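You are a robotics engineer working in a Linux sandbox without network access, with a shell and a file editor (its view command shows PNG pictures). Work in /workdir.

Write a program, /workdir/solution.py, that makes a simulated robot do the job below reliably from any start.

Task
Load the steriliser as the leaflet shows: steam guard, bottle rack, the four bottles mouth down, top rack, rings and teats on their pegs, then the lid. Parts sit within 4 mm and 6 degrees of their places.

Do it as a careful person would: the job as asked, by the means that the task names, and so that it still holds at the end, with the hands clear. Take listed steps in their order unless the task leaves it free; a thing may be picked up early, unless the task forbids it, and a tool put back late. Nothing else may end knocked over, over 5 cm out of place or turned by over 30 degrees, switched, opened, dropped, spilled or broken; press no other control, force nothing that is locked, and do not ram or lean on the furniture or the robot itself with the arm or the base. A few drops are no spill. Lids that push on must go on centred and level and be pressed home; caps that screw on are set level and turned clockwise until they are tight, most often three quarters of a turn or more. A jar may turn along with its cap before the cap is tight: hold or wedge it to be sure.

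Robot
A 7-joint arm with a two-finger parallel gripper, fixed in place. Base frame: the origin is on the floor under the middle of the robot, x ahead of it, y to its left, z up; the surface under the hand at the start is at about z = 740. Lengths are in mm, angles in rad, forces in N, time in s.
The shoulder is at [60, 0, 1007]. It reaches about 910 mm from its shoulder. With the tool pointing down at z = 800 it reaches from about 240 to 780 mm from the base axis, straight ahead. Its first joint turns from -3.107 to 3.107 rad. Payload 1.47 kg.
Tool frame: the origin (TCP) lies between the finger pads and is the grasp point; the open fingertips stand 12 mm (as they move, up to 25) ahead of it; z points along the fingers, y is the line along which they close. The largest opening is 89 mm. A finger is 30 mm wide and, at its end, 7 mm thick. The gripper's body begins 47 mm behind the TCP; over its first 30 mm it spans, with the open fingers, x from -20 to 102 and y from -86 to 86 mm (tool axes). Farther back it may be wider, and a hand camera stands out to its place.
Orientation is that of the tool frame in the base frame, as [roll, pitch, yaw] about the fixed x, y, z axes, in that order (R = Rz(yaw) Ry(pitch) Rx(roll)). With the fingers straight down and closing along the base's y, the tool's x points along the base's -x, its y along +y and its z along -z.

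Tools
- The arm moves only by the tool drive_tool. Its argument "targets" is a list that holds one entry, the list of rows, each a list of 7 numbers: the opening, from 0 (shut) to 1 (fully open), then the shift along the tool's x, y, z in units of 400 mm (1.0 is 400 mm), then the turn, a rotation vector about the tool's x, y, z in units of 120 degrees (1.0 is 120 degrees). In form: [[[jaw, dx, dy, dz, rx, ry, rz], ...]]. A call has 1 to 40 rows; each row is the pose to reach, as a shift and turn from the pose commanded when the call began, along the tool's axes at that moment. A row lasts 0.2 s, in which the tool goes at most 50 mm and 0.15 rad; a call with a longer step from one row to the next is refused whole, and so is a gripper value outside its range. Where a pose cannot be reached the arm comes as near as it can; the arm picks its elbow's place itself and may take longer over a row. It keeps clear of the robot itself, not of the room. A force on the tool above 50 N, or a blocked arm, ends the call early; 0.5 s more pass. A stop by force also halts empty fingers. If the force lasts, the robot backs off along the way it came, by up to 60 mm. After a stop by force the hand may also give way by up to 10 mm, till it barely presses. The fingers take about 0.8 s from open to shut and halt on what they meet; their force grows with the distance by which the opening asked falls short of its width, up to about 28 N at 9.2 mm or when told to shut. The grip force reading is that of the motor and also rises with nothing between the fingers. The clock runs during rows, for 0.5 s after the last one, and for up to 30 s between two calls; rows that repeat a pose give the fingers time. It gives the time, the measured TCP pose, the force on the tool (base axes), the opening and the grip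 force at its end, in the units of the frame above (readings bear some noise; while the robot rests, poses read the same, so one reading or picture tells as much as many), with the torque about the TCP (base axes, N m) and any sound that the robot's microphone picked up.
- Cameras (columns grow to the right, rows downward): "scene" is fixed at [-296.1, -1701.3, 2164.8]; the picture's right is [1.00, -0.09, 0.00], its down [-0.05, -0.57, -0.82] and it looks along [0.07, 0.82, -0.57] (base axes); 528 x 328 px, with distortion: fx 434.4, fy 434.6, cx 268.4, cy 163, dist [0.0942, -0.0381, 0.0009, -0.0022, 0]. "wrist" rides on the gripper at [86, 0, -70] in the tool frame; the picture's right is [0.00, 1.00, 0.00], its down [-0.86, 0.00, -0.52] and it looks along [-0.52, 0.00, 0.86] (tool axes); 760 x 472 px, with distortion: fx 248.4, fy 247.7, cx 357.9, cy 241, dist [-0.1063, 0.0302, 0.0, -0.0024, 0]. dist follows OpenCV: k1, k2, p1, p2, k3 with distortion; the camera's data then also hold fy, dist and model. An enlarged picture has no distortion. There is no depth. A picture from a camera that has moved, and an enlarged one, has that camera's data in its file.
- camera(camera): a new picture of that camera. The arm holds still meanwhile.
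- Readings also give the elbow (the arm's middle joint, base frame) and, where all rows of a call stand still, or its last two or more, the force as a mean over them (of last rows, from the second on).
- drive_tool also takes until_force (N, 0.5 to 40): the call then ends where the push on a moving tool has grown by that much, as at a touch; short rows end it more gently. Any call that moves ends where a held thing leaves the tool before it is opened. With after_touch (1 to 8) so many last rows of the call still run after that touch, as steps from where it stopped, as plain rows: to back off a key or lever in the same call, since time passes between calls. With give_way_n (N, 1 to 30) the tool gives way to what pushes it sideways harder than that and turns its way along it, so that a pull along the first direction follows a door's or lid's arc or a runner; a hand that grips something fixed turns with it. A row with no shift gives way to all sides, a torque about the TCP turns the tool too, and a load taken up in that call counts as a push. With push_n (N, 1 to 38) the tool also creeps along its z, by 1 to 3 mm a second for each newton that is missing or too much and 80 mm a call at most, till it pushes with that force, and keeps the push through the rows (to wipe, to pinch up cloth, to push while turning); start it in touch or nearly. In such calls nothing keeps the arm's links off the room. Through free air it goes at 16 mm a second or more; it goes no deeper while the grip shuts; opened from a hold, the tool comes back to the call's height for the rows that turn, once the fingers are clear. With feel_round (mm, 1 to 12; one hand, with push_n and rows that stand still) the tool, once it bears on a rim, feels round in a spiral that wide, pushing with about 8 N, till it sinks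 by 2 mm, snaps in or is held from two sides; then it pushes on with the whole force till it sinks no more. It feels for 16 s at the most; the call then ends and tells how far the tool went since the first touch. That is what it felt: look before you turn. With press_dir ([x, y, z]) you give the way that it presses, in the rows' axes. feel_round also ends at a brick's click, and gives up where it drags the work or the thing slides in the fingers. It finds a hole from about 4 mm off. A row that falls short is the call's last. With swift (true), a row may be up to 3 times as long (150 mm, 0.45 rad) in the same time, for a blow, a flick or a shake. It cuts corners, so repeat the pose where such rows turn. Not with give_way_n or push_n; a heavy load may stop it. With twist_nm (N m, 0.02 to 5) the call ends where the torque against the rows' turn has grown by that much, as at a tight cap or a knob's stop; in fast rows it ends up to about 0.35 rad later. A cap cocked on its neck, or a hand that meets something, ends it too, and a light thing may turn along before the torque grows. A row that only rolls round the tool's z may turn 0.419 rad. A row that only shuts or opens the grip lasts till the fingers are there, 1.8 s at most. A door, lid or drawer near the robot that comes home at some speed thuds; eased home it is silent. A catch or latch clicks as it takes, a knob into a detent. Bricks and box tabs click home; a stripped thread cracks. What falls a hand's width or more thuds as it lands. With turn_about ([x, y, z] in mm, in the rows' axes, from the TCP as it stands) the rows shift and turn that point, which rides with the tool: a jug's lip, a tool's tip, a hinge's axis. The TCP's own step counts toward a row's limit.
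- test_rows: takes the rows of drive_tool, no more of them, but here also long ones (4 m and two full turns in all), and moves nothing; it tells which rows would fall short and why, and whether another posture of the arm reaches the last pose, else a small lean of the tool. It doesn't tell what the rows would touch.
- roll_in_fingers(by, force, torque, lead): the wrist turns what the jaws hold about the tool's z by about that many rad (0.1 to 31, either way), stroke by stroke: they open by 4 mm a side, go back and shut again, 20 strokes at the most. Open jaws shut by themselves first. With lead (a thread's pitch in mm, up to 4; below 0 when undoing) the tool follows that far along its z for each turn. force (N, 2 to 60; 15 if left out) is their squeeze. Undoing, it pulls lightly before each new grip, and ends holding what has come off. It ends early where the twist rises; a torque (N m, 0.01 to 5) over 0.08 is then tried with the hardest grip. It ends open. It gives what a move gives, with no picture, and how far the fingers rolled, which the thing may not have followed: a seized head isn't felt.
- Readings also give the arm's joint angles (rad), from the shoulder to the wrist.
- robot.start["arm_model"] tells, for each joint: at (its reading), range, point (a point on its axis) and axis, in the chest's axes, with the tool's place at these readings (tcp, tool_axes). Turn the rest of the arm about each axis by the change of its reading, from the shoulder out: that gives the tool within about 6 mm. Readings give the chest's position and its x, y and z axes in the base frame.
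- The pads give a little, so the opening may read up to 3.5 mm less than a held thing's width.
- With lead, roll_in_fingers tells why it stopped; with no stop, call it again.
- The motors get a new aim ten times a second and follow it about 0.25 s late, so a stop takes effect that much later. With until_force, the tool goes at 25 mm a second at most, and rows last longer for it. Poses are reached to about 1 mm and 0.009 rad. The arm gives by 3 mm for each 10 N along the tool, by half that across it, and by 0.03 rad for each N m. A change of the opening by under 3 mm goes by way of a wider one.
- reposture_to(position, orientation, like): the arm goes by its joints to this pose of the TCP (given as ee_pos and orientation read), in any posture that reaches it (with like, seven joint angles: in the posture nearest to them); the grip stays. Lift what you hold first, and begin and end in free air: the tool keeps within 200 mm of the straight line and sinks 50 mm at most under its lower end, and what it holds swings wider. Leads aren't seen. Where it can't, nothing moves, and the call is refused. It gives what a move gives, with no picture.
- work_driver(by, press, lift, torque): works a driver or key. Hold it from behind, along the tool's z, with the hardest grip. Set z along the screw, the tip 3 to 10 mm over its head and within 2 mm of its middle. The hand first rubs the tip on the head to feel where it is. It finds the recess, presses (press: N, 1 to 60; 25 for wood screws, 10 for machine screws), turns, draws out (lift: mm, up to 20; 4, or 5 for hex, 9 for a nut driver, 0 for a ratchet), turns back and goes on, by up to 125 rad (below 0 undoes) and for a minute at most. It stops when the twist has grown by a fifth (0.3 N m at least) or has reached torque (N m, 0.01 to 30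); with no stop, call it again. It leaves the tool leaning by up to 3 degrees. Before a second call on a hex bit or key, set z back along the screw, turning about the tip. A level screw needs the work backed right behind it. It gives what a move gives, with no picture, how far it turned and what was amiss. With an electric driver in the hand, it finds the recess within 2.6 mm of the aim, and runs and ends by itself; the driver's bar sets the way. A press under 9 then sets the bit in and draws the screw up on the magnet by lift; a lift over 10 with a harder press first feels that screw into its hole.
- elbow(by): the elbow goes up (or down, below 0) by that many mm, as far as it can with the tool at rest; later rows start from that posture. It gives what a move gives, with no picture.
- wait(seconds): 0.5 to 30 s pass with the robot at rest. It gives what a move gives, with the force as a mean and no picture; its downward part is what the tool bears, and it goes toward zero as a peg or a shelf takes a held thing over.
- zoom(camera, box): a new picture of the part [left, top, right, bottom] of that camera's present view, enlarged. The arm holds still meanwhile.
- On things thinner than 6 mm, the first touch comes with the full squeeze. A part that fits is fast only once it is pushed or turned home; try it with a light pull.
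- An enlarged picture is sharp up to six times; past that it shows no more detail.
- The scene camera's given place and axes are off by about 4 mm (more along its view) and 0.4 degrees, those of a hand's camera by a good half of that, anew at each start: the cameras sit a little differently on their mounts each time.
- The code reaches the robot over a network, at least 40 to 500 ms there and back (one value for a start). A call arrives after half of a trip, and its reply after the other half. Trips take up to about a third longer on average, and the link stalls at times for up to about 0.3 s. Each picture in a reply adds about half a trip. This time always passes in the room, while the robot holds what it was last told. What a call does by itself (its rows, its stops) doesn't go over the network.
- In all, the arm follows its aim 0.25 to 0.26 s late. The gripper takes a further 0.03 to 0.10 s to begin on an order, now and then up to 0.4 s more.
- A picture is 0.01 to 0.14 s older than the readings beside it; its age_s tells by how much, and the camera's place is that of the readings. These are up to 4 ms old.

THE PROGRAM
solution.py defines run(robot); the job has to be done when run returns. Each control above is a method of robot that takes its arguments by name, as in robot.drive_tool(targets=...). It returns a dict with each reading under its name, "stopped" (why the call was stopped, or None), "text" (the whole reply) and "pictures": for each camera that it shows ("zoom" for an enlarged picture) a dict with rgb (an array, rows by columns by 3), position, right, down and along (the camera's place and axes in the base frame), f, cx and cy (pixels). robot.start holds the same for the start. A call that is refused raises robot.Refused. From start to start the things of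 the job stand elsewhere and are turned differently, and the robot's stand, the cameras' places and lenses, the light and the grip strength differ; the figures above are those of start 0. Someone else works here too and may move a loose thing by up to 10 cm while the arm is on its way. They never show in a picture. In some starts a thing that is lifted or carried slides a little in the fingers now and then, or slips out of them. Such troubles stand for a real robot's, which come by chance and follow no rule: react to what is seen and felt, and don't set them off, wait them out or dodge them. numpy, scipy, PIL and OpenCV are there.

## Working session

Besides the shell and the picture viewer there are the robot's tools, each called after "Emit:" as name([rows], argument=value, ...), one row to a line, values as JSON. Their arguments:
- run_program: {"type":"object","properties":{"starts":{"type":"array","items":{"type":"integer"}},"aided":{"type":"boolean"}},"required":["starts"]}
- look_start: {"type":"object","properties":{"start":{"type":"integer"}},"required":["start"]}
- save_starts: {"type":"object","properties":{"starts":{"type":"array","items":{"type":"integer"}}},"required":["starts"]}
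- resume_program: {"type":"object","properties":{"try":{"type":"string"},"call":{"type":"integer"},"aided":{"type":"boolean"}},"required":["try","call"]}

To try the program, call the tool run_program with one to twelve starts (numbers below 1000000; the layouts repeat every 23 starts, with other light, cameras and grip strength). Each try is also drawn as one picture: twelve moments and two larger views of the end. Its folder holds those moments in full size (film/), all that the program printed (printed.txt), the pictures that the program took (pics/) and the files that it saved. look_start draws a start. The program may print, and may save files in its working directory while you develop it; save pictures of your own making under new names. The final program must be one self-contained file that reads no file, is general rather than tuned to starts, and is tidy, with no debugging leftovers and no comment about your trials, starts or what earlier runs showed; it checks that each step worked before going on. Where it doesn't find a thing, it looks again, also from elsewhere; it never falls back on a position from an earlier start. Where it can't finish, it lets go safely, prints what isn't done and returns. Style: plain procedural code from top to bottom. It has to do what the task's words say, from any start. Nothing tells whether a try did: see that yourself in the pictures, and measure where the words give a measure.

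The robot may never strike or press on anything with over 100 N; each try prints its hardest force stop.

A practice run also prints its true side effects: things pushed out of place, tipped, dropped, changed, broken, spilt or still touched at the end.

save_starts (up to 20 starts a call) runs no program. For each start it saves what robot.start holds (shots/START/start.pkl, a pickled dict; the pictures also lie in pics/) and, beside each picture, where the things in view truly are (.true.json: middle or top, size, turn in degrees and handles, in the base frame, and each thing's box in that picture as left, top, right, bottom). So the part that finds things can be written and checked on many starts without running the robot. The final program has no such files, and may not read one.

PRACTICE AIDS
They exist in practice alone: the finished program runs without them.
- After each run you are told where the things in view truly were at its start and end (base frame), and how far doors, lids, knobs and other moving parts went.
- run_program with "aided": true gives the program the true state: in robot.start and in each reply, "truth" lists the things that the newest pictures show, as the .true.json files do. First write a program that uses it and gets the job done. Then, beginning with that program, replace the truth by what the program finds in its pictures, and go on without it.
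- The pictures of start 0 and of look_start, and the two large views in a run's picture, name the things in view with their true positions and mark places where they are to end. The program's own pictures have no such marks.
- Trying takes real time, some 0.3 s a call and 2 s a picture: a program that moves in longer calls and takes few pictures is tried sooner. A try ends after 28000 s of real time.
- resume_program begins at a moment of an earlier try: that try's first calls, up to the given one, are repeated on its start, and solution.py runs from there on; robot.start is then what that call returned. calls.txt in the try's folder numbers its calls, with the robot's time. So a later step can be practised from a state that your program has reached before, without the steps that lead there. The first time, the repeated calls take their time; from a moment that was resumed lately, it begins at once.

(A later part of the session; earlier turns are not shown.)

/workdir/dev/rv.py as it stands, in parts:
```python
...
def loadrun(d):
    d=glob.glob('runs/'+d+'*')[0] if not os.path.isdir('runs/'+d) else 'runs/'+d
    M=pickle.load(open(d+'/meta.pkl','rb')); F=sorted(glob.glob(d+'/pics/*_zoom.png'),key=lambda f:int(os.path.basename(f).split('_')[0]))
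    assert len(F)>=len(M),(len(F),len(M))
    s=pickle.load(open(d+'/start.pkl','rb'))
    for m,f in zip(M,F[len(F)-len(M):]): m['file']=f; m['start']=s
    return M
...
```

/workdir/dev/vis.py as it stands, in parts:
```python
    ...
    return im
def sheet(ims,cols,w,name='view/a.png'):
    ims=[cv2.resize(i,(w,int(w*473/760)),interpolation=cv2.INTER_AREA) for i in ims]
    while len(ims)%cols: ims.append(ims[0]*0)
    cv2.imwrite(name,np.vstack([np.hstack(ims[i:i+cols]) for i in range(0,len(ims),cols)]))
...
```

Emit:
run_program(starts=[101,102,103,104,105,106,107,108,109,110,111,112])

```text
start 101: the program ran to its end; ended at 853 s after 640 calls; force stops 0; side effects: none; picture: runs/021_start101/film.png
truly, at the start (base frame, mm): steriliser base middle [428.0, 75.0, 769.0], turned 76.0 degrees; steam guard middle [627.0, 28.0, 749.0], turned 113.0 degrees; bottle rack middle [408.0, 292.0, 817.0], turned -90.0 degrees; top rack middle [409.0, 468.0, 761.0], turned -90.0 degrees; steriliser lid middle [590.0, 344.0, 848.0], turned -95.0 degrees; washed bottle middle [523.0, -269.0, 800.0], turned -140.0 degrees; washed ring middle [336.0, -215.0, 750.0], turned -18.0 degrees; washed teat middle [508.0, -184.0, 762.0], turned 49.0 degrees; washed bottle middle [696.0, -421.0, 796.0], turned 152.0 degrees; washed ring middle [676.0, -65.0, 750.0], turned 13.0 degrees; washed bottle middle [417.0, -87.0, 800.0], turned 132.0 degrees; washed ring middle [419.0, -280.0, 754.0], turned -150.0 degrees; washed teat middle [325.0, -116.0, 758.0], turned 72.0 degrees; washed bottle middle [706.0, -238.0, 796.0], turned -117.0 degrees; washed ring middle [441.0, -167.0, 754.0], turned 169.0 degrees; rack tray middle [505.0, 380.0, 746.0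], turned -90.0 degrees
truly, at the end (base frame, mm): steriliser base middle [428.0, 75.0, 769.0], turned 76.0 degrees; bottle rack middle [429.0, 75.0, 863.0], turned -104.0 degrees; top rack middle [428.0, 76.0, 929.0], turned 165.0 degrees; steriliser lid middle [428.0, 75.0, 894.0], turned -104.0 degrees; washed ring middle [395.0, 132.0, 926.0], turned 9.0 degrees; washed teat middle [444.0, 129.0, 934.0], turned 113.0 degrees; washed ring middle [371.0, 43.0, 926.0], turned 29.0 degrees; washed teat middle [482.0, 61.0, 934.0], turned 56.0 degrees; washed bottle middle [378.0, 44.0, 851.0], turned 171.0 degrees; washed ring middle [486.0, 109.0, 926.0], turned -104.0 degrees; washed teat middle [375.0, 90.0, 934.0], turned 160.0 degrees; washed bottle middle [460.0, 24.0, 851.0], turned -120.0 degrees; washed ring middle [461.0, 17.0, 926.0], turned -134.0 degrees; washed teat middle [415.0, 22.0, 934.0], turned 37.0 degrees

start 102: the program ran to its end; ended at 798 s after 647 calls; force stops 0; side effects: none; picture: runs/021_start102/film.png
truly, at the start (base frame, mm): steriliser base middle [435.0, 380.0, 769.0], turned -51.0 degrees; steam guard middle [594.0, 440.0, 749.0], turned -42.0 degrees; bottle rack middle [204.0, 472.0, 817.0], turned -42.0 degrees; top rack middle [73.0, 590.0, 761.0], turned -42.0 degrees; steriliser lid middle [207.0, 719.0, 848.0], turned -42.0 degrees; washed bottle middle [589.0, 302.0, 800.0], turned -45.0 degrees; washed ring middle [268.0, 289.0, 750.0], turned -160.0 degrees; washed teat middle [465.0, 205.0, 762.0], turned -145.0 degrees; washed bottle middle [720.0, 272.0, 796.0], turned 32.0 degrees; washed ring middle [643.0, 143.0, 754.0], turned -18.0 degrees; washed teat middle [445.0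, 128.0, 758.0], turned 142.0 degrees; washed bottle middle [536.0, 240.0, 800.0], turned -85.0 degrees; washed ring middle [527.0, 145.0, 754.0], turned -139.0 degrees; washed bottle middle [644.0, 25.0, 800.0], turned 67.0 degrees; washed ring middle [733.0, 93.0, 754.0], turned 103.0 degrees; draining tray middle [615.0, 163.0, 772.0], turned -45.0 degrees
truly, at the end (base frame, mm): steriliser base middle [435.0, 380.0, 769.0], turned -51.0 degrees; bottle rack middle [434.0, 381.0, 863.0], turned -51.0 degrees; top rack middle [434.0, 382.0, 929.0], turned -141.0 degrees; steriliser lid middle [435.0, 382.0, 894.0], turned -51.0 degrees; washed bottle middle [494.0, 375.0, 851.0], turned -36.0 degrees; washed ring middle [368.0, 388.0, 926.0], turned -175.0 degrees; washed teat middle [476.0, 417.0, 934.0], turned -107.0 degrees; washed bottle middle [429.0, 323.0, 851.0], turned 96.0 degrees; washed ring middle [441.0, 448.0, 926.0], turned -26.0 degrees; washed teat middle [392.0, 348.0, 934.0], turned 170.0 degrees; washed ring middle [500.0, 375.0, 926.0], turned -81.0 degrees; washed teat middle [469.0, 338.0, 934.0], turned -86.0 degrees; washed bottle middle [375.0, 386.0, 851.0], turned 94.0 degrees; washed ring middle [428.0, 315.0, 926.0], turned 116.0 degrees; washed teat middle [400.0, 423.0, 934.0], turned 161.0 degrees

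start 103: the program ran to its end; ended at 1009 s after 654 calls; force stops 0; side effects: none; picture: runs/021_start103/film.png
truly, at the start (base frame, mm): steriliser base middle [483.0, 83.0, 769.0], turned -89.0 degrees; steam guard middle [522.0, 334.0, 753.0], turned -125.0 degrees; bottle rack middle [373.0, 308.0, 817.0], turned -88.0 degrees; top rack middle [367.0, 484.0, 761.0], turned -88.0 degrees; steriliser lid middle [552.0, 477.0, 848.0], turned -88.0 degrees; washed bottle middle [633.0, -14.0, 796.0], turned 127.0 degrees; washed ring middle [274.0, -230.0, 750.0], turned -82.0 degrees; washed teat middle [323.0, 149.0, 758.0], turned -71.0 degrees; washed bottle middle [410.0, -185.0, 800.0], turned 123.0 degrees; washed ring middle [653.0, -201.0, 750.0], turned -20.0 degrees; washed teat middle [329.0, 25.0, 758.0], turned 64.0 degrees; washed bottle middle [371.0, -329.0, 800.0], turned -169.0 degrees; washed ring middle [461.0, -446.0, 750.0], turned 178.0 degrees; washed teat middle [273.0, -164.0, 758.0], turned 29.0 degrees; washed bottle middle [290.0, -327.0, 796.0], turned -154.0 degrees; washed ring middle [719.0, -294.0, 750.0], turned 150.0 degrees
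truly, at the end (base frame, mm): steriliser base middle [483.0, 83.0, 769.0], turned -89.0 degrees; bottle rack middle [483.0, 84.0, 863.0], turned -89.0 degrees; top rack middle [483.0, 85.0, 929.0], turned -178.0 degrees; steriliser lid middle [484.0, 83.0, 894.0], turned -89.0 degrees; washed bottle middle [527.0, 42.0, 851.0], turned 135.0 degrees; washed ring middle [437.0, 37.0, 926.0], turned -87.0 degrees; washed teat middle [485.0, 31.0, 934.0], turned -130.0 degrees; washed ring middle [528.0, 133.0, 926.0], turned -6.0 degrees; washed teat middle [481.0, 140.0, 934.0], turned 151.0 degrees; washed ring middle [435.0, 130.0, 926.0], turned -90.0 degrees; washed teat middle [538.0, 86.0, 934.0], turned 6.0 degrees; washed bottle middle [443.0, 42.0, 851.0], turned -57.0 degrees; washed ring middle [531.0, 39.0, 926.0], turned -166.0 degrees; washed teat middle [429.0, 83.0, 934.0], turned -134.0 degrees

start 104: the program ran to its end; ended at 744 s after 433 calls; force stops 0; side effects: none; picture: runs/021_start104/film.png
truly, at the start (base frame, mm): steriliser base middle [683.0, 77.0, 769.0], turned -85.0 degrees; steam guard middle [635.0, 306.0, 753.0], turned -147.0 degrees; bottle rack middle [468.0, 287.0, 817.0], turned -90.0 degrees; top rack middle [468.0, 463.0, 761.0], turned -90.0 degrees; steriliser lid middle [653.0, 450.0, 848.0], turned -90.0 degrees; washed bottle middle [431.0, 15.0, 796.0], turned -170.0 degrees; washed ring middle [382.0, -216.0, 750.0], turned -18.0 degrees; washed teat middle [544.0, -428.0, 758.0], turned 72.0 degrees; washed bottle middle [514.0, -109.0, 800.0], turned 25.0 degrees; washed ring middle [502.0, 135.0, 750.0], turned -108.0 degrees; washed teat middle [369.0, -72.0, 758.0],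 turned -154.0 degrees; washed bottle middle [631.0, -440.0, 796.0], turned 160.0 degrees; washed ring middle [708.0, -74.0, 750.0], turned 23.0 degrees; washed teat middle [444.0, -201.0, 762.0], turned 32.0 degrees; washed bottle middle [792.0, -335.0, 796.0], turned 180.0 degrees; washed ring middle [722.0, -194.0, 750.0], turned 132.0 degrees
truly, at the end (base frame, mm): steriliser base middle [683.0, 77.0, 769.0], turned -85.0 degrees; bottle rack middle [682.0, 78.0, 863.0], turned -86.0 degrees; top rack middle [468.0, 463.0, 761.0], turned -90.0 degrees; steriliser lid middle [653.0, 450.0, 848.0], turned -90.0 degrees; washed bottle middle [726.0, 40.0, 851.0], turned -178.0 degrees; washed ring middle [382.0, -216.0, 750.0], turned -18.0 degrees; washed teat middle [544.0, -428.0, 758.0], turned 72.0 degrees; washed bottle middle [636.0, 117.0, 851.0], turned 36.0 degrees; washed ring middle [502.0, 135.0, 750.0], turned -108.0 degrees; washed teat middle [369.0, -72.0, 758.0], turned -154.0 degrees; washed bottle middle [643.0, 33.0, 851.0], turned -111.0 degrees; washed ring middle [704.0, -72.0, 750.0], turned 23.0 degrees; washed teat middle [444.0, -201.0, 762.0], turned 32.0 degrees; washed bottle middle [753.0, -80.0, 766.0], turned -27.0 degrees; washed ring middle [722.0, -194.0, 750.0], turned 132.0 degrees; washed teat middle [446.0, -327.0, 762.0], turned -127.0 degrees
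Not done: bottle (3 of 4 loaded)
Not done: top rack (0 of 1 loaded)
Not done: ring (0 of 4 loaded)
Not done: teat (0 of 4 loaded)
Not done: lid (0 of 1 loaded)

start 105: the program ran to its end; ended at 910 s after 657 calls; force stops 0; side effects: none; picture: runs/021_start105/film.png
truly, at the start (base frame, mm): steriliser base middle [385.0, 489.0, 769.0], turned -55.0 degrees; steam guard middle [275.0, 627.0, 753.0], turned 26.0 degrees; bottle rack middle [128.0, 534.0, 817.0], turned -45.0 degrees; top rack middle [4.0, 658.0, 761.0], turned -45.0 degrees; steriliser lid middle [144.0, 780.0, 848.0], turned -45.0 degrees; washed bottle middle [598.0, 117.0, 800.0], turned -112.0 degrees; washed ring middle [432.0, 265.0, 754.0], turned 41.0 degrees; washed bottle middle [761.0, 366.0, 796.0], turned 140.0 degrees; washed ring middle [225.0, 364.0, 750.0], turned -179.0 degrees; washed bottle middle [537.0, 203.0, 800.0], turned -93.0 degrees; washed ring middle [270.0, 290.0, 750.0], turned 142.0 degrees; washed bottle middle [824.0, 172.0, 796.0], turned 150.0 degrees; washed ring middle [572.0, 435.0, 750.0], turned -99.0 degrees; rack tray middle [134.0, 665.0, 746.0], turned -45.0 degrees
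truly, at the end (base frame, mm): steriliser base middle [385.0, 489.0, 769.0], turned -55.0 degrees; bottle rack middle [384.0, 489.0, 863.0], turned -56.0 degrees; top rack middle [385.0, 489.0, 929.0], turned -146.0 degrees; steriliser lid middle [387.0, 490.0, 894.0], turned -55.0 degrees; washed ring middle [372.0, 424.0, 926.0], turned 51.0 degrees; washed teat middle [415.0, 443.0, 934.0], turned 156.0 degrees; washed bottle middle [443.0, 479.0, 851.0], turned 98.0 degrees; washed ring middle [450.0, 476.0, 926.0], turned 154.0 degrees; washed teat middle [354.0, 535.0, 934.0], turned -128.0 degrees; washed bottle middle [327.0, 500.0, 851.0], turned -90.0 degrees; washed ring middle [398.0, 554.0, 926.0], turned 86.0 degrees; washed teat middle [339.0, 458.0, 934.0], turned -160.0 degrees; washed bottle middle [373.0, 431.0, 851.0], turned -140.0 degrees; washed ring middle [319.0, 502.0, 926.0], turned -65.0 degrees; washed teat middle [431.0, 519.0, 934.0], turned 119.0 degrees

start 106: the program ran to its end; ended at 1170 s after 783 calls; force stops 0; side effects: none; picture: runs/021_start106/film.png
truly, at the start (base frame, mm): steriliser base middle [573.0, 188.0, 769.0], turned -89.0 degrees; steam guard middle [582.0, 346.0, 753.0], turned 151.0 degrees; bottle rack middle [449.0, 386.0, 817.0], turned -90.0 degrees; top rack middle [449.0, 562.0, 761.0], turned -90.0 degrees; steriliser lid middle [632.0, 508.0, 848.0], turned -177.0 degrees; washed bottle middle [411.0, 234.0, 796.0], turned -149.0 degrees; washed ring middle [621.0, -363.0, 750.0], turned -172.0 degrees; washed bottle middle [734.0, -129.0, 796.0], turned 21.0 degrees; washed ring middle [537.0, -244.0, 754.0], turned 116.0 degrees; washed teat middle [371.0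, 27.0, 758.0], turned 170.0 degrees; washed bottle middle [713.0, -45.0, 796.0], turned 92.0 degrees; washed ring middle [470.0, -8.0, 754.0], turned 108.0 degrees; washed teat middle [415.0, 100.0, 758.0], turned 110.0 degrees; washed bottle middle [585.0, 1.0, 800.0], turned -120.0 degrees; washed ring middle [478.0, -382.0, 750.0], turned -18.0 degrees; washed teat middle [370.0, -36.0, 758.0], turned 19.0 degrees
truly, at the end (base frame, mm): steriliser base middle [671.0, 192.0, 769.0], turned -89.0 degrees; bottle rack middle [670.0, 191.0, 863.0], turned -89.0 degrees; top rack middle [670.0, 191.0, 929.0], turned -178.0 degrees; steriliser lid middle [671.0, 192.0, 894.0], turned -179.0 degrees; washed bottle middle [627.0, 231.0, 851.0], turned 164.0 degrees; washed ring middle [622.0, 236.0, 926.0], turned -98.0 degrees; washed teat middle [616.0, 190.0, 934.0], turned -101.0 degrees; washed bottle middle [629.0, 147.0, 851.0], turned 101.0 degrees; washed ring middle [625.0, 142.0, 926.0], turned -146.0 degrees; washed teat middle [672.0, 138.0, 934.0], turned 178.0 degrees; washed bottle middle [713.0, 150.0, 851.0], turned 58.0 degrees; washed ring middle [715.0, 240.0, 926.0], turned 67.0 degrees; washed teat middle [668.0, 247.0, 934.0], turned 112.0 degrees; washed ring middle [719.0, 147.0, 926.0], turned 68.0 degrees; washed teat middle [726.0, 194.0, 934.0], turned 38.0 degrees

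start 107: the program ran to its end; ended at 798 s after 652 calls; force stops 0; side effects: none; picture: runs/021_start107/film.png
truly, at the start (base frame, mm): steriliser base middle [361.0, 389.0, 769.0], turned -45.0 degrees; steam guard middle [304.0, 611.0, 753.0], turned 3.0 degrees; bottle rack middle [121.0, 458.0, 817.0], turned -50.0 degrees; top rack middle [7.0, 592.0, 761.0], turned -50.0 degrees; steriliser lid middle [156.0, 702.0, 848.0], turned -50.0 degrees; washed bottle middle [479.0, 491.0, 796.0], turned 16.0 degrees; washed ring middle [494.0, 258.0, 754.0], turned 3.0 degrees; washed teat middle [329.0, 245.0, 758.0], turned 129.0 degrees; washed bottle middle [626.0, 226.0, 800.0], turned -51.0 degrees; washed ring middle [663.0, 346.0, 750.0], turned 86.0 degrees; washed teat middle [265.0, 205.0, 758.0], turned 157.0 degrees; washed bottle middle [730.0, 262.0, 796.0], turned -133.0 degrees; washed ring middle [366.0, 108.0, 750.0], turned 68.0 degrees; washed bottle middle [775.0, 81.0, 796.0], turned 83.0 degrees; washed ring middle [581.0, -87.0, 750.0], turned -169.0 degrees; rack tray middle [138.0, 588.0, 746.0], turned -50.0 degrees
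truly, at the end (base frame, mm): steriliser base middle [361.0, 389.0, 769.0], turned -45.0 degrees; bottle rack middle [359.0, 389.0, 863.0], turned -45.0 degrees; top rack middle [359.0, 389.0, 929.0], turned -133.0 degrees; steriliser lid middle [360.0, 389.0, 894.0], turned -45.0 degrees; washed bottle middle [418.0, 388.0, 851.0], turned -34.0 degrees; washed ring middle [361.0, 322.0, 926.0], turned 26.0 degrees; washed teat middle [396.0, 428.0, 934.0], turned 74.0 degrees; washed ring middle [356.0, 456.0, 926.0], turned 77.0 degrees; washed teat middle [318.0, 427.0, 934.0], turned 166.0 degrees; washed ring middle [292.0, 386.0, 926.0], turned 114.0 degrees; washed teat middle [321.0, 349.0, 934.0], turned -110.0 degrees; washed bottle middle [358.0, 330.0, 851.0], turned 165.0 degrees; washed ring middle [424.0, 391.0, 926.0], turned -43.0 degrees; washed teat middle [399.0, 351.0, 934.0], turned 174.0 degrees

start 108: the program ran to its end; ended at 834 s after 676 calls; force stops 0; side effects: none; picture: runs/021_start108/film.png
truly, at the start (base frame, mm): steriliser base middle [572.0, 71.0, 769.0], turned 165.0 degrees; steam guard middle [656.0, 253.0, 753.0], turned 57.0 degrees; bottle rack middle [418.0, 287.0, 817.0], turned -90.0 degrees; top rack middle [418.0, 463.0, 761.0], turned -90.0 degrees; steriliser lid middle [603.0, 450.0, 848.0], turned -90.0 degrees; washed bottle middle [717.0, -284.0, 796.0], turned 180.0 degrees; washed ring middle [347.0, 0.0, 750.0], turned 7.0 degrees; washed teat middle [336.0, -114.0, 758.0], turned 75.0 degrees; washed bottle middle [589.0, -217.0, 800.0], turned -115.0 degrees; washed ring middle [599.0, -142.0, 754.0], turned -166.0 degrees; washed bottle middle [412.0, 77.0,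 796.0], turned 6.0 degrees; washed ring middle [492.0, -478.0, 750.0], turned 24.0 degrees; washed teat middle [512.0, -244.0, 762.0], turned 92.0 degrees; washed bottle middle [763.0, -395.0, 796.0], turned 87.0 degrees; washed ring middle [406.0, -194.0, 754.0], turned -81.0 degrees; washed teat middle [476.0, -185.0, 762.0], turned -176.0 degrees
truly, at the end (base frame, mm): steriliser base middle [572.0, 71.0, 769.0], turned 165.0 degrees; bottle rack middle [573.0, 72.0, 863.0], turned -105.0 degrees; top rack middle [573.0, 73.0, 929.0], turned 165.0 degrees; steriliser lid middle [573.0, 71.0, 894.0], turned -105.0 degrees; washed ring middle [605.0, 16.0, 926.0], turned 22.0 degrees; washed teat middle [519.0, 87.0, 934.0], turned 103.0 degrees; washed ring middle [515.0, 40.0, 926.0], turned -98.0 degrees; washed teat middle [587.0, 126.0, 934.0], turned -99.0 degrees; washed bottle middle [602.0, 20.0, 851.0], turned -32.0 degrees; washed ring middle [631.0, 107.0, 926.0], turned 98.0 degrees; washed teat middle [625.0, 58.0, 934.0], turned 130.0 degrees; washed bottle middle [521.0, 44.0, 851.0], turned 150.0 degrees; washed ring middle [540.0, 130.0, 926.0], turned -47.0 degrees; washed teat middle [558.0, 19.0, 934.0], turned -150.0 degrees

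start 109: the program ran to its end; ended at 992 s after 664 calls; force stops 0; side effects: none; picture: runs/021_start109/film.png
truly, at the start (base frame, mm): steriliser base middle [465.0, 269.0, 769.0], turned -83.0 degrees; steam guard middle [564.0, 493.0, 753.0], turned -93.0 degrees; bottle rack middle [368.0, 487.0, 817.0], turned -90.0 degrees; top rack middle [368.0, 663.0, 761.0], turned -90.0 degrees; steriliser lid middle [553.0, 650.0, 848.0], turned -90.0 degrees; washed bottle middle [298.0, -4.0, 796.0], turned 102.0 degrees; washed ring middle [626.0, 6.0, 750.0], turned 76.0 degrees; washed teat middle [632.0, 116.0, 758.0], turned 134.0 degrees; washed bottle middle [622.0, 188.0, 796.0], turned 168.0 degrees; washed ring middle [660.0, -258.0, 750.0], turned -67.0 degrees; washed teat middle [322.0, 249.0, 758.0], turned -7.0 degrees; washed bottle middle [269.0, 92.0, 796.0], turned 42.0 degrees; washed ring middle [410.0, -134.0, 754.0], turned -4.0 degrees; washed teat middle [670.0, -125.0, 758.0], turned -58.0 degrees; washed bottle middle [415.0, -299.0, 796.0], turned 112.0 degrees; washed ring middle [436.0, 11.0, 754.0], turned 172.0 degrees
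truly, at the end (base frame, mm): steriliser base middle [465.0, 269.0, 769.0], turned -83.0 degrees; bottle rack middle [466.0, 268.0, 863.0], turned -173.0 degrees; top rack middle [466.0, 269.0, 929.0], turned -174.0 degrees; steriliser lid middle [553.0, 650.0, 848.0], turned -90.0 degrees; washed bottle middle [503.0, 315.0, 851.0], turned 150.0 degrees; washed ring middle [518.0, 226.0, 926.0], turned 112.0 degrees; washed teat middle [632.0, 116.0, 758.0], turned 134.0 degrees; washed bottle middle [428.0, 222.0, 851.0], turned -161.0 degrees; washed ring middle [414.0, 311.0, 926.0], turned -8.0 degrees; washed bottle middle [512.0, 231.0, 851.0], turned 17.0 degrees; washed ring middle [471.0, 123.0, 767.0], turned -166.0 degrees; washed teat middle [670.0, -125.0, 758.0], turned -58.0 degrees; washed bottle middle [420.0, 305.0, 851.0], turned 148.0 degrees; washed ring middle [508.0, 320.0, 926.0], turned -140.0 degrees; washed teat middle [306.0, -162.0, 758.0], turned -17.0 degrees; draining tray middle [450.0, -20.0, 772.0], turned -90.0 degrees
Not done: ring (3 of 4 loaded)
Not done: teat (0 of 4 loaded)
Not done: lid (0 of 1 loaded)

start 110: the program ran to its end; ended at 842 s after 667 calls; force stops 0; side effects: none; picture: runs/021_start110/film.png
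truly, at the start (base frame, mm): steriliser base middle [571.0, 68.0, 769.0], turned -102.0 degrees; steam guard middle [632.0, 260.0, 753.0], turned -122.0 degrees; bottle rack middle [417.0, 288.0, 817.0], turned -90.0 degrees; top rack middle [419.0, 464.0, 761.0], turned -90.0 degrees; steriliser lid middle [604.0, 450.0, 848.0], turned -90.0 degrees; washed bottle middle [408.0, -109.0, 800.0], turned 12.0 degrees; washed ring middle [316.0, -77.0, 750.0], turned 55.0 degrees; washed teat middle [354.0, -193.0, 758.0], turned -152.0 degrees; washed bottle middle [694.0, -288.0, 796.0], turned 164.0 degrees; washed ring middle [365.0, 133.0, 750.0], turned -170.0 degrees; washed teat middle [353.0, -273.0, 758.0], turned 83.0 degrees; washed bottle middle [688.0, -92.0, 796.0], turned -160.0 degrees; washed ring middle [329.0, -405.0, 750.0], turned -16.0 degrees; washed teat middle [495.0, -252.0, 762.0], turned -76.0 degrees; washed bottle middle [552.0, -499.0, 796.0], turned -4.0 degrees; washed ring middle [542.0, -188.0, 754.0], turned -159.0 degrees
truly, at the end (base frame, mm): steriliser base middle [571.0, 68.0, 769.0], turned -102.0 degrees; bottle rack middle [570.0, 69.0, 863.0], turned -102.0 degrees; top rack middle [570.0, 70.0, 929.0], turned 167.0 degrees; steriliser lid middle [570.0, 68.0, 894.0], turned -102.0 degrees; washed ring middle [535.0, 127.0, 926.0], turned 97.0 degrees; washed teat middle [559.0, 17.0, 934.0], turned -118.0 degrees; washed ring middle [513.0, 35.0, 926.0], turned 111.0 degrees; washed teat middle [517.0, 82.0, 934.0], turned 125.0 degrees; washed bottle middle [603.0, 20.0, 851.0], turned 152.0 degrees; washed ring middle [605.0, 13.0, 926.0], turned 8.0 degrees; washed teat middle [583.0, 124.0, 934.0], turned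 -41.0 degrees; washed bottle middle [520.0, 38.0, 851.0], turned 81.0 degrees; washed ring middle [626.0, 106.0, 926.0], turned -177.0 degrees; washed teat middle [625.0, 58.0, 934.0], turned 89.0 degrees

start 111: the program ran to its end; ended at 997 s after 790 calls; force stops 0; side effects: none; picture: runs/021_start111/film.png
truly, at the start (base frame, mm): steriliser base middle [332.0, 360.0, 769.0], turned 65.0 degrees; steam guard middle [302.0, 631.0, 753.0], turned 33.0 degrees; top rack middle [4.0, 588.0, 761.0], turned -45.0 degrees; steriliser lid middle [144.0, 709.0, 848.0], turned -45.0 degrees; washed bottle middle [214.0, 233.0, 796.0], turned 170.0 degrees; washed ring middle [433.0, 498.0, 750.0], turned -106.0 degrees; washed teat middle [444.0, 257.0, 762.0], turned -22.0 degrees; washed bottle middle [410.0, 70.0, 796.0], turned -108.0 degrees; washed ring middle [455.0, 8.0, 750.0], turned 34.0 degrees; washed bottle middle [560.0, 388.0, 796.0], turned 109.0 degrees; washed ring middle [681.0, -7.0, 750.0], turned -75.0 degrees; washed teat middle [761.0, 65.0, 758.0], turned 165.0 degrees; washed bottle middle [512.0, 86.0, 800.0], turned 120.0 degrees; washed ring middle [455.0, 150.0, 754.0], turned -8.0 degrees; washed teat middle [484.0, 224.0, 762.0], turned -40.0 degrees; draining tray middle [544.0, 163.0, 772.0], turned -45.0 degrees
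truly, at the end (base frame, mm): steriliser base middle [332.0, 360.0, 769.0], turned 65.0 degrees; bottle rack middle [332.0, 360.0, 863.0], turned -26.0 degrees; top rack middle [332.0, 360.0, 929.0], turned -117.0 degrees; steriliser lid middle [330.0, 360.0, 894.0], turned -25.0 degrees; washed bottle middle [388.0, 379.0, 851.0], turned -137.0 degrees; washed ring middle [353.0, 297.0, 926.0], turned 167.0 degrees; washed teat middle [306.0, 312.0, 934.0], turned 39.0 degrees; washed bottle middle [353.0, 303.0, 851.0], turned -61.0 degrees; washed ring middle [394.0, 380.0, 926.0], turned 74.0 degrees; washed teat middle [381.0, 336.0, 934.0], turned -1.0 degrees; washed ring middle [311.0, 424.0, 926.0], turned -35.0 degrees; washed teat middle [283.0, 385.0, 934.0], turned -137.0 degrees; washed ring middle [269.0, 339.0, 926.0], turned 73.0 degrees; washed teat middle [357.0, 410.0, 934.0], turned 47.0 degrees

start 112: the program ran to its end; ended at 774 s after 583 calls; force stops 0; side effects: none; picture: runs/021_start112/film.png
truly, at the start (base frame, mm): steriliser base middle [530.0, 215.0, 769.0], turned -89.0 degrees; steam guard middle [676.0, 174.0, 749.0], turned 3.0 degrees; bottle rack middle [408.0, 434.0, 817.0], turned -93.0 degrees; top rack middle [418.0, 609.0, 761.0], turned -93.0 degrees; steriliser lid middle [602.0, 586.0, 848.0], turned -93.0 degrees; washed bottle middle [421.0, -93.0, 800.0], turned 7.0 degrees; washed ring middle [659.0, -40.0, 750.0], turned -95.0 degrees; washed teat middle [394.0, 294.0, 758.0], turned -68.0 degrees; washed bottle middle [415.0, 19.0, 800.0], turned 148.0 degrees; washed ring middle [337.0, 198.0, 750.0], turned 153.0 degrees; washed bottle middle [591.0, -154.0, 800.0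], turned -89.0 degrees; washed ring middle [560.0, -320.0, 750.0], turned 34.0 degrees; washed teat middle [320.0, -187.0, 758.0], turned 117.0 degrees; washed bottle middle [342.0, -67.0, 796.0], turned 103.0 degrees; washed ring middle [739.0, -137.0, 750.0], turned 19.0 degrees; washed teat middle [589.0, -71.0, 762.0], turned -151.0 degrees
truly, at the end (base frame, mm): steriliser base middle [530.0, 215.0, 769.0], turned -89.0 degrees; bottle rack middle [531.0, 216.0, 863.0], turned -179.0 degrees; top rack middle [531.0, 217.0, 929.0], turned -179.0 degrees; steriliser lid middle [530.0, 216.0, 894.0], turned -179.0 degrees; washed bottle middle [490.0, 174.0, 851.0], turned 68.0 degrees; washed ring middle [483.0, 262.0, 926.0], turned -58.0 degrees; washed teat middle [531.0, 272.0, 934.0], turned 160.0 degrees; washed ring middle [578.0, 265.0, 926.0], turned 118.0 degrees; washed teat middle [532.0, 163.0, 934.0], turned -49.0 degrees; washed ring middle [578.0, 171.0, 926.0], turned 107.0 degrees; washed teat middle [586.0, 217.0, 934.0], turned -127.0 degrees; washed bottle middle [574.0, 175.0, 851.0], turned 73.0 degrees; washed ring middle [485.0, 168.0, 926.0], turned -10.0 degrees; washed teat middle [476.0, 215.0, 934.0], turned 29.0 degrees
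```

View /workdir/runs/021_start104/film.png

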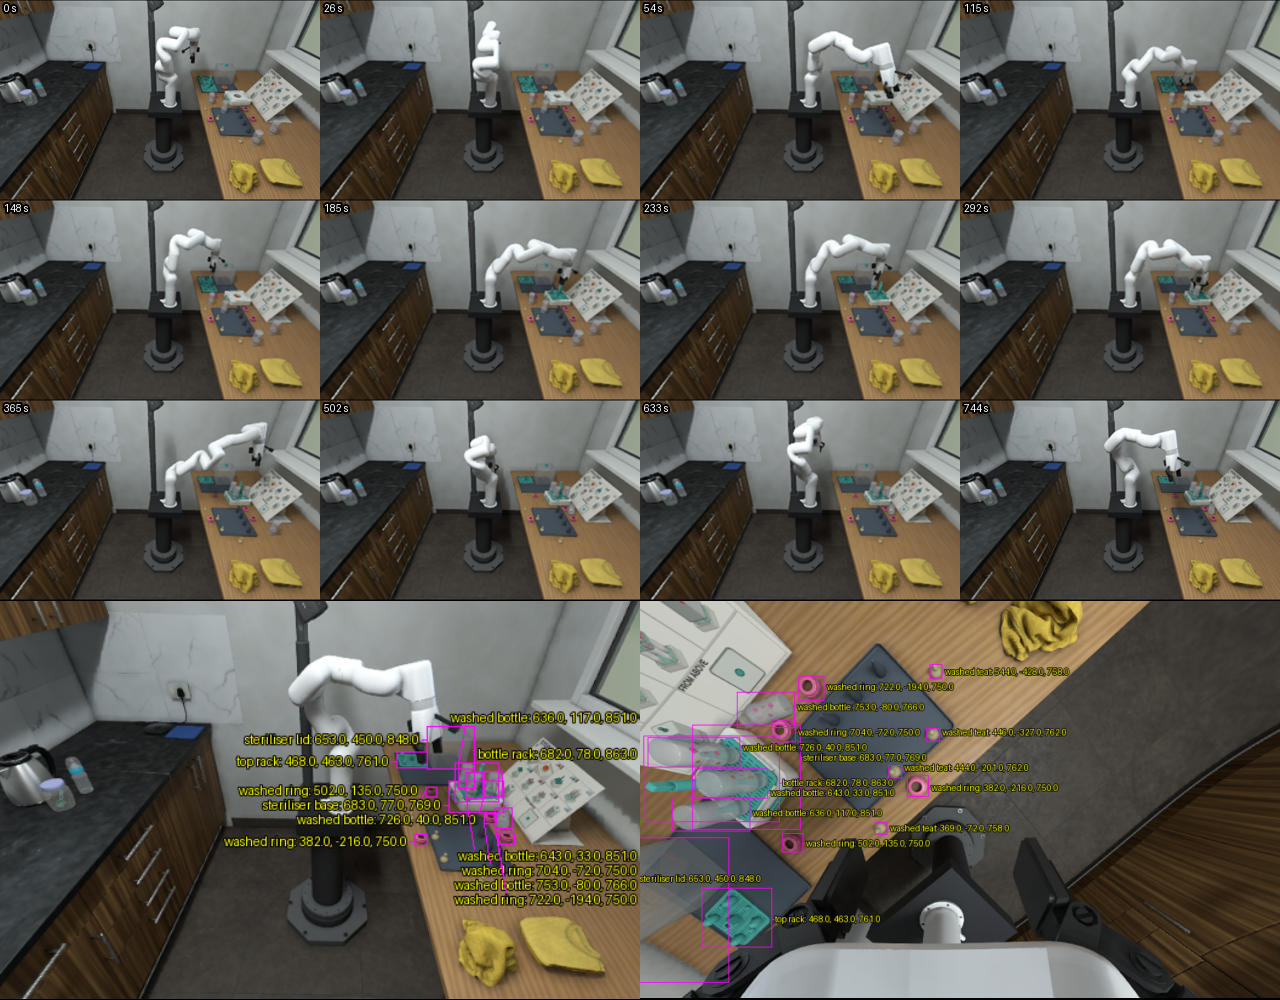

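View /workdir/runs/021_start109/film.png

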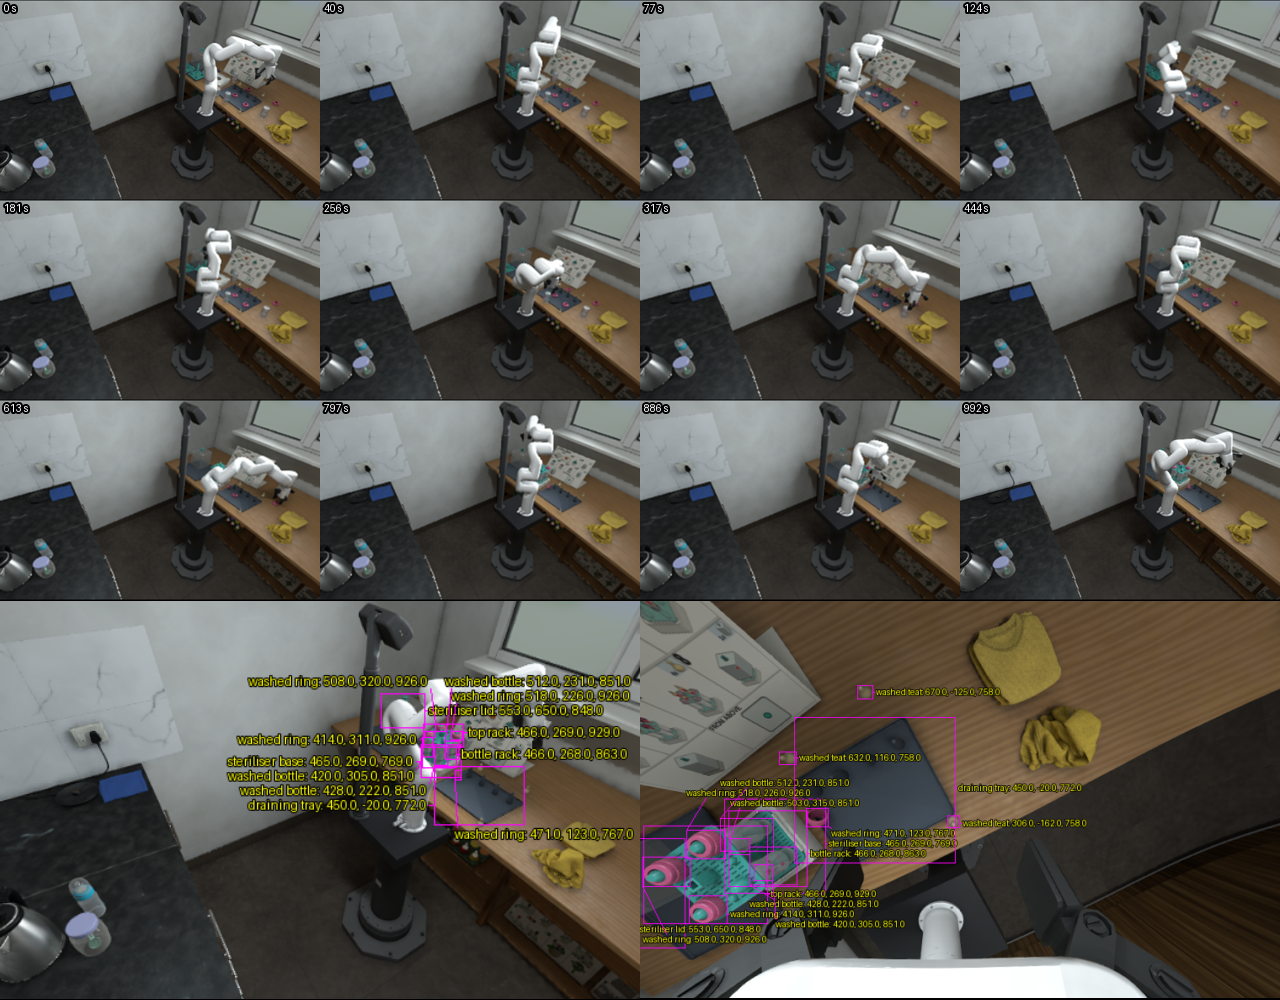

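```bash
cd /workdir; cp solution.py solution_021.py; for s in 104 109; do ls runs/021_start$s/pics | grep -c png; awk '{printf "%s:%s:%s ", $1,$2,substr($4,1,1)}' runs/021_start$s/calls.txt | fold -w 200 | tail -12; echo; echo; done; ls runs/021_start104/pics | tail -4
```

```text
108
12.0:z 248:414.7:d 249:415.8:d 250:416.9:d 251:417.9:d 252:419.0:d 253:420.0:d 254:422.3:d 255:423.6:w 256:425.2:d 257:426.5:w 258:426.9:z 259:429.6:d 260:430.9:w 261:431.3:z 262:432.6:d 263:433.9:w 2
64:436.9:d 265:438.2:w 266:439.4:d 267:441.4:d 268:443.0:d 269:444.3:w 270:447.3:r 271:449.4:d 272:450.7:w 273:451.1:z 274:453.9:d 275:455.2:w 276:455.5:z 277:457.9:d 278:459.2:w 279:459.6:z 280:461.9
:d 281:463.2:w 282:463.5:z 283:466.4:d 284:467.8:w 285:469.1:w 286:469.5:z 287:474.4:d 288:475.8:w 289:476.1:z 290:479.0:d 291:480.4:w 292:480.7:z 293:483.6:d 294:484.9:w 295:485.2:z 296:487.4:d 297:4
88.7:w 298:489.1:z 299:500.3:d 300:501.6:w 301:501.9:z 302:504.1:d 303:506.7:d 304:508.5:r 305:513.9:d 306:515.2:w 307:515.6:z 308:518.7:d 309:520.0:w 310:520.3:z 311:522.6:d 312:523.9:w 313:524.2:z 3
14:526.2:d 315:527.5:w 316:527.9:z 317:530.1:d 318:531.5:w 319:531.8:z 320:536.7:d 321:538.0:w 322:539.4:w 323:539.7:z 324:543.1:d 325:544.5:w 326:545.8:w 327:546.2:z 328:548.2:d 329:550.1:r 330:552.6
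:d 331:553.9:w 332:554.2:z 333:556.5:d 334:557.8:w 335:558.1:z 336:568.9:d 337:570.2:w 338:570.6:z 339:572.8:d 340:577.4:d 341:578.7:w 342:579.0:z 343:581.3:d 344:582.7:w 345:583.0:z 346:585.5:d 347:5
86.9:w 348:587.2:z 349:589.3:d 350:590.7:w 351:591.1:z 352:593.5:d 353:594.9:w 354:595.1:z 355:600.5:d 356:601.9:w 357:602.2:z 358:605.7:d 359:607.1:w 360:607.4:z 361:610.3:d 362:611.6:w 363:611.9:z 3
64:614.2:d 365:615.6:w 366:615.9:z 367:627.1:d 368:628.4:w 369:628.8:z 370:631.2:d 371:633.1:d 372:635.5:r 373:640.9:d 374:642.2:w 375:642.5:z 376:645.0:d 377:646.3:w 378:646.6:z 379:648.8:d 380:650.2
:w 381:650.5:z 382:652.9:d 383:654.2:w 384:654.6:z 385:656.7:d 386:658.0:w 387:658.3:z 388:662.4:d 389:663.6:w 390:664.0:z 391:666.7:d 392:668.0:w 393:668.3:z 394:669.5:d 395:671.4:r 396:674.6:d 397:6
76.0:w 398:676.4:z 399:679.3:d 400:680.6:w 401:680.9:z 402:691.7:d 403:693.0:w 404:693.4:z 405:696.4:d 406:701.2:d 407:702.5:w 408:702.9:z 409:705.2:d 410:706.5:w 411:706.8:z 412:709.1:d 413:710.4:w 4
14:710.8:z 415:713.2:d 416:714.5:w 417:714.8:z 418:717.0:d 419:718.4:w 420:718.7:z 421:723.2:d 422:724.5:w 423:724.9:z 424:727.6:d 425:728.9:w 426:729.2:z 427:732.0:d 428:733.3:w 429:733.6:z 430:735.7
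:d 431:737.1:w 432:737.4:z 433:744.1:d 

149
695.8:d 482:697.4:d 483:698.7:w 484:698.9:z 485:708.7:d 486:710.0:w 487:710.2:z 488:711.9:d 489:716.2:d 490:717.5:w 491:717.7:z 492:720.7:d 493:722.0:w 494:723.2:w 495:723.5:z 496:725.7:d 497:726.9:w 
498:727.2:z 499:729.2:d 500:730.5:w 501:731.7:w 502:732.0:z 503:734.7:d 504:736.0:w 505:736.2:z 506:739.7:d 507:741.0:w 508:741.2:z 509:743.4:d 510:744.7:w 511:744.9:z 512:747.9:d 513:749.1:w 514:749.
4:z 515:750.5:d 516:752.2:r 517:754.5:d 518:755.7:w 519:756.0:z 520:766.1:d 521:767.3:w 522:768.6:w 523:768.8:z 524:770.6:d 525:773.9:d 526:775.1:w 527:776.4:w 528:776.6:z 529:779.0:d 530:780.2:w 531:
780.5:z 532:782.5:d 533:783.8:w 534:785.0:w 535:785.2:z 536:787.5:d 537:788.7:w 538:789.0:z 539:791.0:d 540:792.2:w 541:792.5:z 542:797.1:d 543:798.3:w 544:799.6:w 545:799.8:z 546:802.8:d 547:804.0:w 
548:804.3:z 549:807.3:d 550:808.5:w 551:809.8:w 552:810.0:z 553:812.2:d 554:813.4:w 555:814.7:w 556:814.9:z 557:822.8:d 558:825.3:r 559:828.4:d 560:829.7:w 561:829.9:z 562:831.6:d 563:833.9:d 564:836.
9:r 565:840.3:d 566:841.6:w 567:841.8:z 568:844.0:d 569:845.3:w 570:846.5:w 571:846.8:z 572:849.0:d 573:850.3:w 574:850.5:z 575:852.6:d 576:853.8:w 577:854.1:z 578:856.1:d 579:857.4:w 580:858.6:w 581:
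858.8:z 582:862.3:d 583:863.5:w 584:863.8:z 585:866.0:d 586:867.2:w 587:867.5:z 588:870.3:d 589:871.6:w 590:871.8:z 591:873.8:d 592:875.1:w 593:875.3:z 594:886.0:d 595:887.3:w 596:887.5:z 597:889.2:d 
598:893.3:d 599:894.5:w 600:894.8:z 601:897.5:d 602:898.8:w 603:900.0:w 604:900.3:z 605:902.5:d 606:903.8:w 607:904.0:z 608:906.8:d 609:908.0:w 610:908.3:z 611:910.3:d 612:911.5:w 613:911.8:z 614:915.
2:d 615:916.5:w 616:916.7:z 617:918.9:d 618:920.1:w 619:920.4:z 620:923.2:d 621:924.4:w 622:925.7:w 623:925.9:z 624:927.9:d 625:929.1:w 626:929.4:z 627:938.1:d 628:939.4:w 629:939.6:z 630:941.3:d 631:
945.1:d 632:946.4:w 633:946.6:z 634:949.6:d 635:950.8:w 636:951.1:z 637:953.3:d 638:954.6:w 639:955.8:w 640:956.1:z 641:958.1:d 642:959.3:w 643:960.6:w 644:960.8:z 645:962.9:d 646:964.1:w 647:964.3:z 
648:968.6:d 649:969.8:w 650:971.1:w 651:971.3:z 652:973.5:d 653:974.8:w 654:975.0:z 655:977.8:d 656:979.1:w 657:980.3:w 658:980.6:z 659:981.7:d 660:983.4:r 661:985.8:d 662:987.1:w 663:987.3:z 664:991.
9:d 

475_zoom.json
475_zoom.png
478_zoom.json
478_zoom.png
```

```bash
cd /workdir; awk '$2>280 && $2<375{printf "%s:%s:%s ", $1,$2,substr($4,1,1)}' runs/021_start104/calls.txt | fold -w 200; echo; echo;  awk '$2>560 && $2<700{printf "%s:%s:%s ", $1,$2,substr($4,1,1)}' runs/021_start109/calls.txt | fold -w 200; echo; ls runs/021_start104/pics | grep png | tr '\n' ' ' | sed 's/_zoom.png//g'; echo; ls runs/021_start109/pics | grep png | tr '\n' ' ' | sed 's/_zoom.png//g'; cat runs/021_start104/pics/$(ls runs/021_start104/pics | grep json | sed -n 50p) | head -c 700
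```

```text
168:280.4:d 169:281.7:w 170:282.0:z 171:283.2:d 172:284.6:w 173:284.9:z 174:286.6:d 175:287.7:d 176:291.3:d 177:294.1:d 178:295.2:d 179:297.2:d 180:298.6:d 181:299.9:w 182:300.1:z 183:304.2:d 184:305.
5:w 185:305.8:z 186:307.6:d 187:308.9:w 188:309.2:z 189:312.2:d 190:313.5:w 191:313.8:z 192:315.1:d 193:317.1:d 194:318.4:w 195:319.8:d 196:321.2:w 197:321.6:z 198:326.8:d 199:328.2:w 200:328.5:z 201:
329.9:d 202:331.3:w 203:331.6:z 204:333.4:d 205:334.4:d 206:335.5:d 207:336.5:d 208:337.6:d 209:341.4:d 210:343.6:d 211:344.9:w 212:346.1:d 213:347.9:d 214:349.4:d 215:350.7:w 216:351.0:z 217:364.6:d 
218:365.9:w 219:369.1:r 220:373.4:d 221:374.7:w 

385:560.5:w 386:560.8:z 387:563.6:d 388:564.8:w 389:565.1:z 390:567.2:d 391:568.5:w 392:569.7:w 393:570.0:z 394:574.9:d 395:576.2:w 396:577.4:w 397:577.7:z 398:580.8:d 399:582.1:w 400:582.3:z 401:585.
1:d 402:586.4:w 403:586.6:z 404:587.8:d 405:590.3:r 406:593.3:d 407:594.6:w 408:595.8:w 409:596.1:z 410:603.4:d 411:604.7:w 412:605.9:w 413:606.2:z 414:608.0:d 415:609.2:w 416:609.5:z 417:611.5:d 418:
612.5:d 419:613.4:d 420:614.4:d 421:615.3:d 422:617.5:d 423:618.7:w 424:619.0:z 425:621.1:d 426:622.4:w 427:623.8:d 428:625.0:w 429:625.3:z 430:631.1:d 431:632.4:w 432:632.6:z 433:634.5:d 434:635.8:w 
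435:636.0:z 436:637.3:d 437:638.2:d 438:640.2:d 439:642.1:d 440:643.3:d 441:644.9:d 442:646.4:d 443:647.6:w 444:647.8:z 445:652.5:d 446:653.8:w 447:654.0:z 448:655.5:d 449:656.8:w 450:657.0:z 451:658.
2:d 452:659.2:d 453:661.4:d 454:662.6:w 455:662.9:z 456:664.1:d 457:665.0:d 458:666.0:d 459:667.0:d 460:667.9:d 461:669.8:d 462:671.0:w 463:673.0:d 464:674.2:w 465:674.5:z 466:678.1:d 467:679.3:w 468:
679.5:z 469:681.6:d 470:682.9:w 471:683.1:z 472:684.4:d 473:685.3:d 474:686.3:d 475:687.2:d 476:688.2:d 477:689.2:d 478:691.1:d 479:693.1:d 480:694.2:d 481:695.8:d 482:697.4:d 483:698.7:w 484:698.9:z 
000_scene.png 000_wrist.png 006 010 013 017 020 025 029 032 039 043 047 051 055 058 062 065 069 075 078 082 091 095 098 107 113 116 120 128 131 135 140 151 155 158 174 177 180 189 196 199 202 212 215 219 222 228 232 235 249 256 259 265 275 279 283 294 298 311 314 317 320 324 328 331 334 337 341 347 350 353 356 360 364 368 373 376 380 384 387 390 393 396 400 403 406 409 412 419 422 425 428 431 434 438 443 446 449 454 457 460 463 466 469 472 475 478 
000_scene.png 000_wrist.png 006 010 015 018 022 026 032 037 040 047 052 056 060 063 067 070 080 088 092 095 108 114 117 122 129 133 136 149 153 156 163 170 174 177 186 189 193 201 211 214 218 232 236 239 244 254 258 261 275 278 281 286 293 296 299 311 314 317 326 331 334 339 352 356 359 364 374 378 381 394 399 402 407 415 422 425 428 431 435 439 443 446 452 456 459 468 473 476 479 489 492 495 500 510 514 517 530 533 538 542 545 549 552 555 558 561 567 571 576 579 583 586 589 594 597 601 605 610 617 621 624 627 631 634 637 640 643 647 651 655 658 661 664 667 670 674 677 681 685 688 692 696 699 703 706 710 715 {"position": [794.0, 32.2, 1062.2], "right": [-0.1302, -0.9914, 0.0091], "down": [-0.9245, 0.1247, 0.36], "along": [-0.3582, 0.0385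, -0.9329], "f": 511.0, "cx": 375.4, "cy": 123.4, "age_s": 0.136}
```

```bash
cd /workdir; cat > dev/at.py <<'E'
# at.py RUN:call,call ... -> view/a.png with the zoom pictures of those calls
import sys,glob,os,cv2,numpy as np
ims=[]
for a in sys.argv[1:]:
    r,cs=a.split(':'); d='runs/'+r
    Z=[int(l.split()[0]) for l in open(d+'/calls.txt') if l.split()[-1]=='zoom']
    F=sorted(glob.glob(d+'/pics/*_zoom.png'),key=lambda f:int(os.path.basename(f).split('_')[0]))
    for c in cs.split(','):
        im=cv2.imread(F[Z.index(int(c))]); im=cv2.resize(np.clip(im*1.2,0,255).astype(np.uint8),(480,298)); cv2.putText(im,r[-3:]+':'+c,(6,24),0,0.8,(0,255,255),2); ims.append(im)
while len(ims)%4: ims.append(ims[0]*0)
cv2.imwrite('view/a.png',np.vstack([np.hstack(ims[i:i+4]) for i in range(0,len(ims),4)]))
E
python dev/at.py 021_start104:185,188,191,197,200,203,216,255 2>&1 | tail -1;  python dev/at.py 021_start104:188,191,197,200,203,216 021_start109:447,450,455,465,468,471,484,487,490,495
```

```text
ValueError: 255 is not in listTraceback (most recent call last):
  File "/workdir/dev/at.py", line 9, in <module>
    im=cv2.imread(F[Z.index(int(c))]); im=cv2.resize(np.clip(im*1.2,0,255).astype(np.uint8),(480,298)); cv2.putText(im,r[-3:]+':'+c,(6,24),0,0.8,(0,255,255),2); ims.append(im)
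                    ~~~~~~~^^^^^^^^
ValueError: 490 is not in list
```

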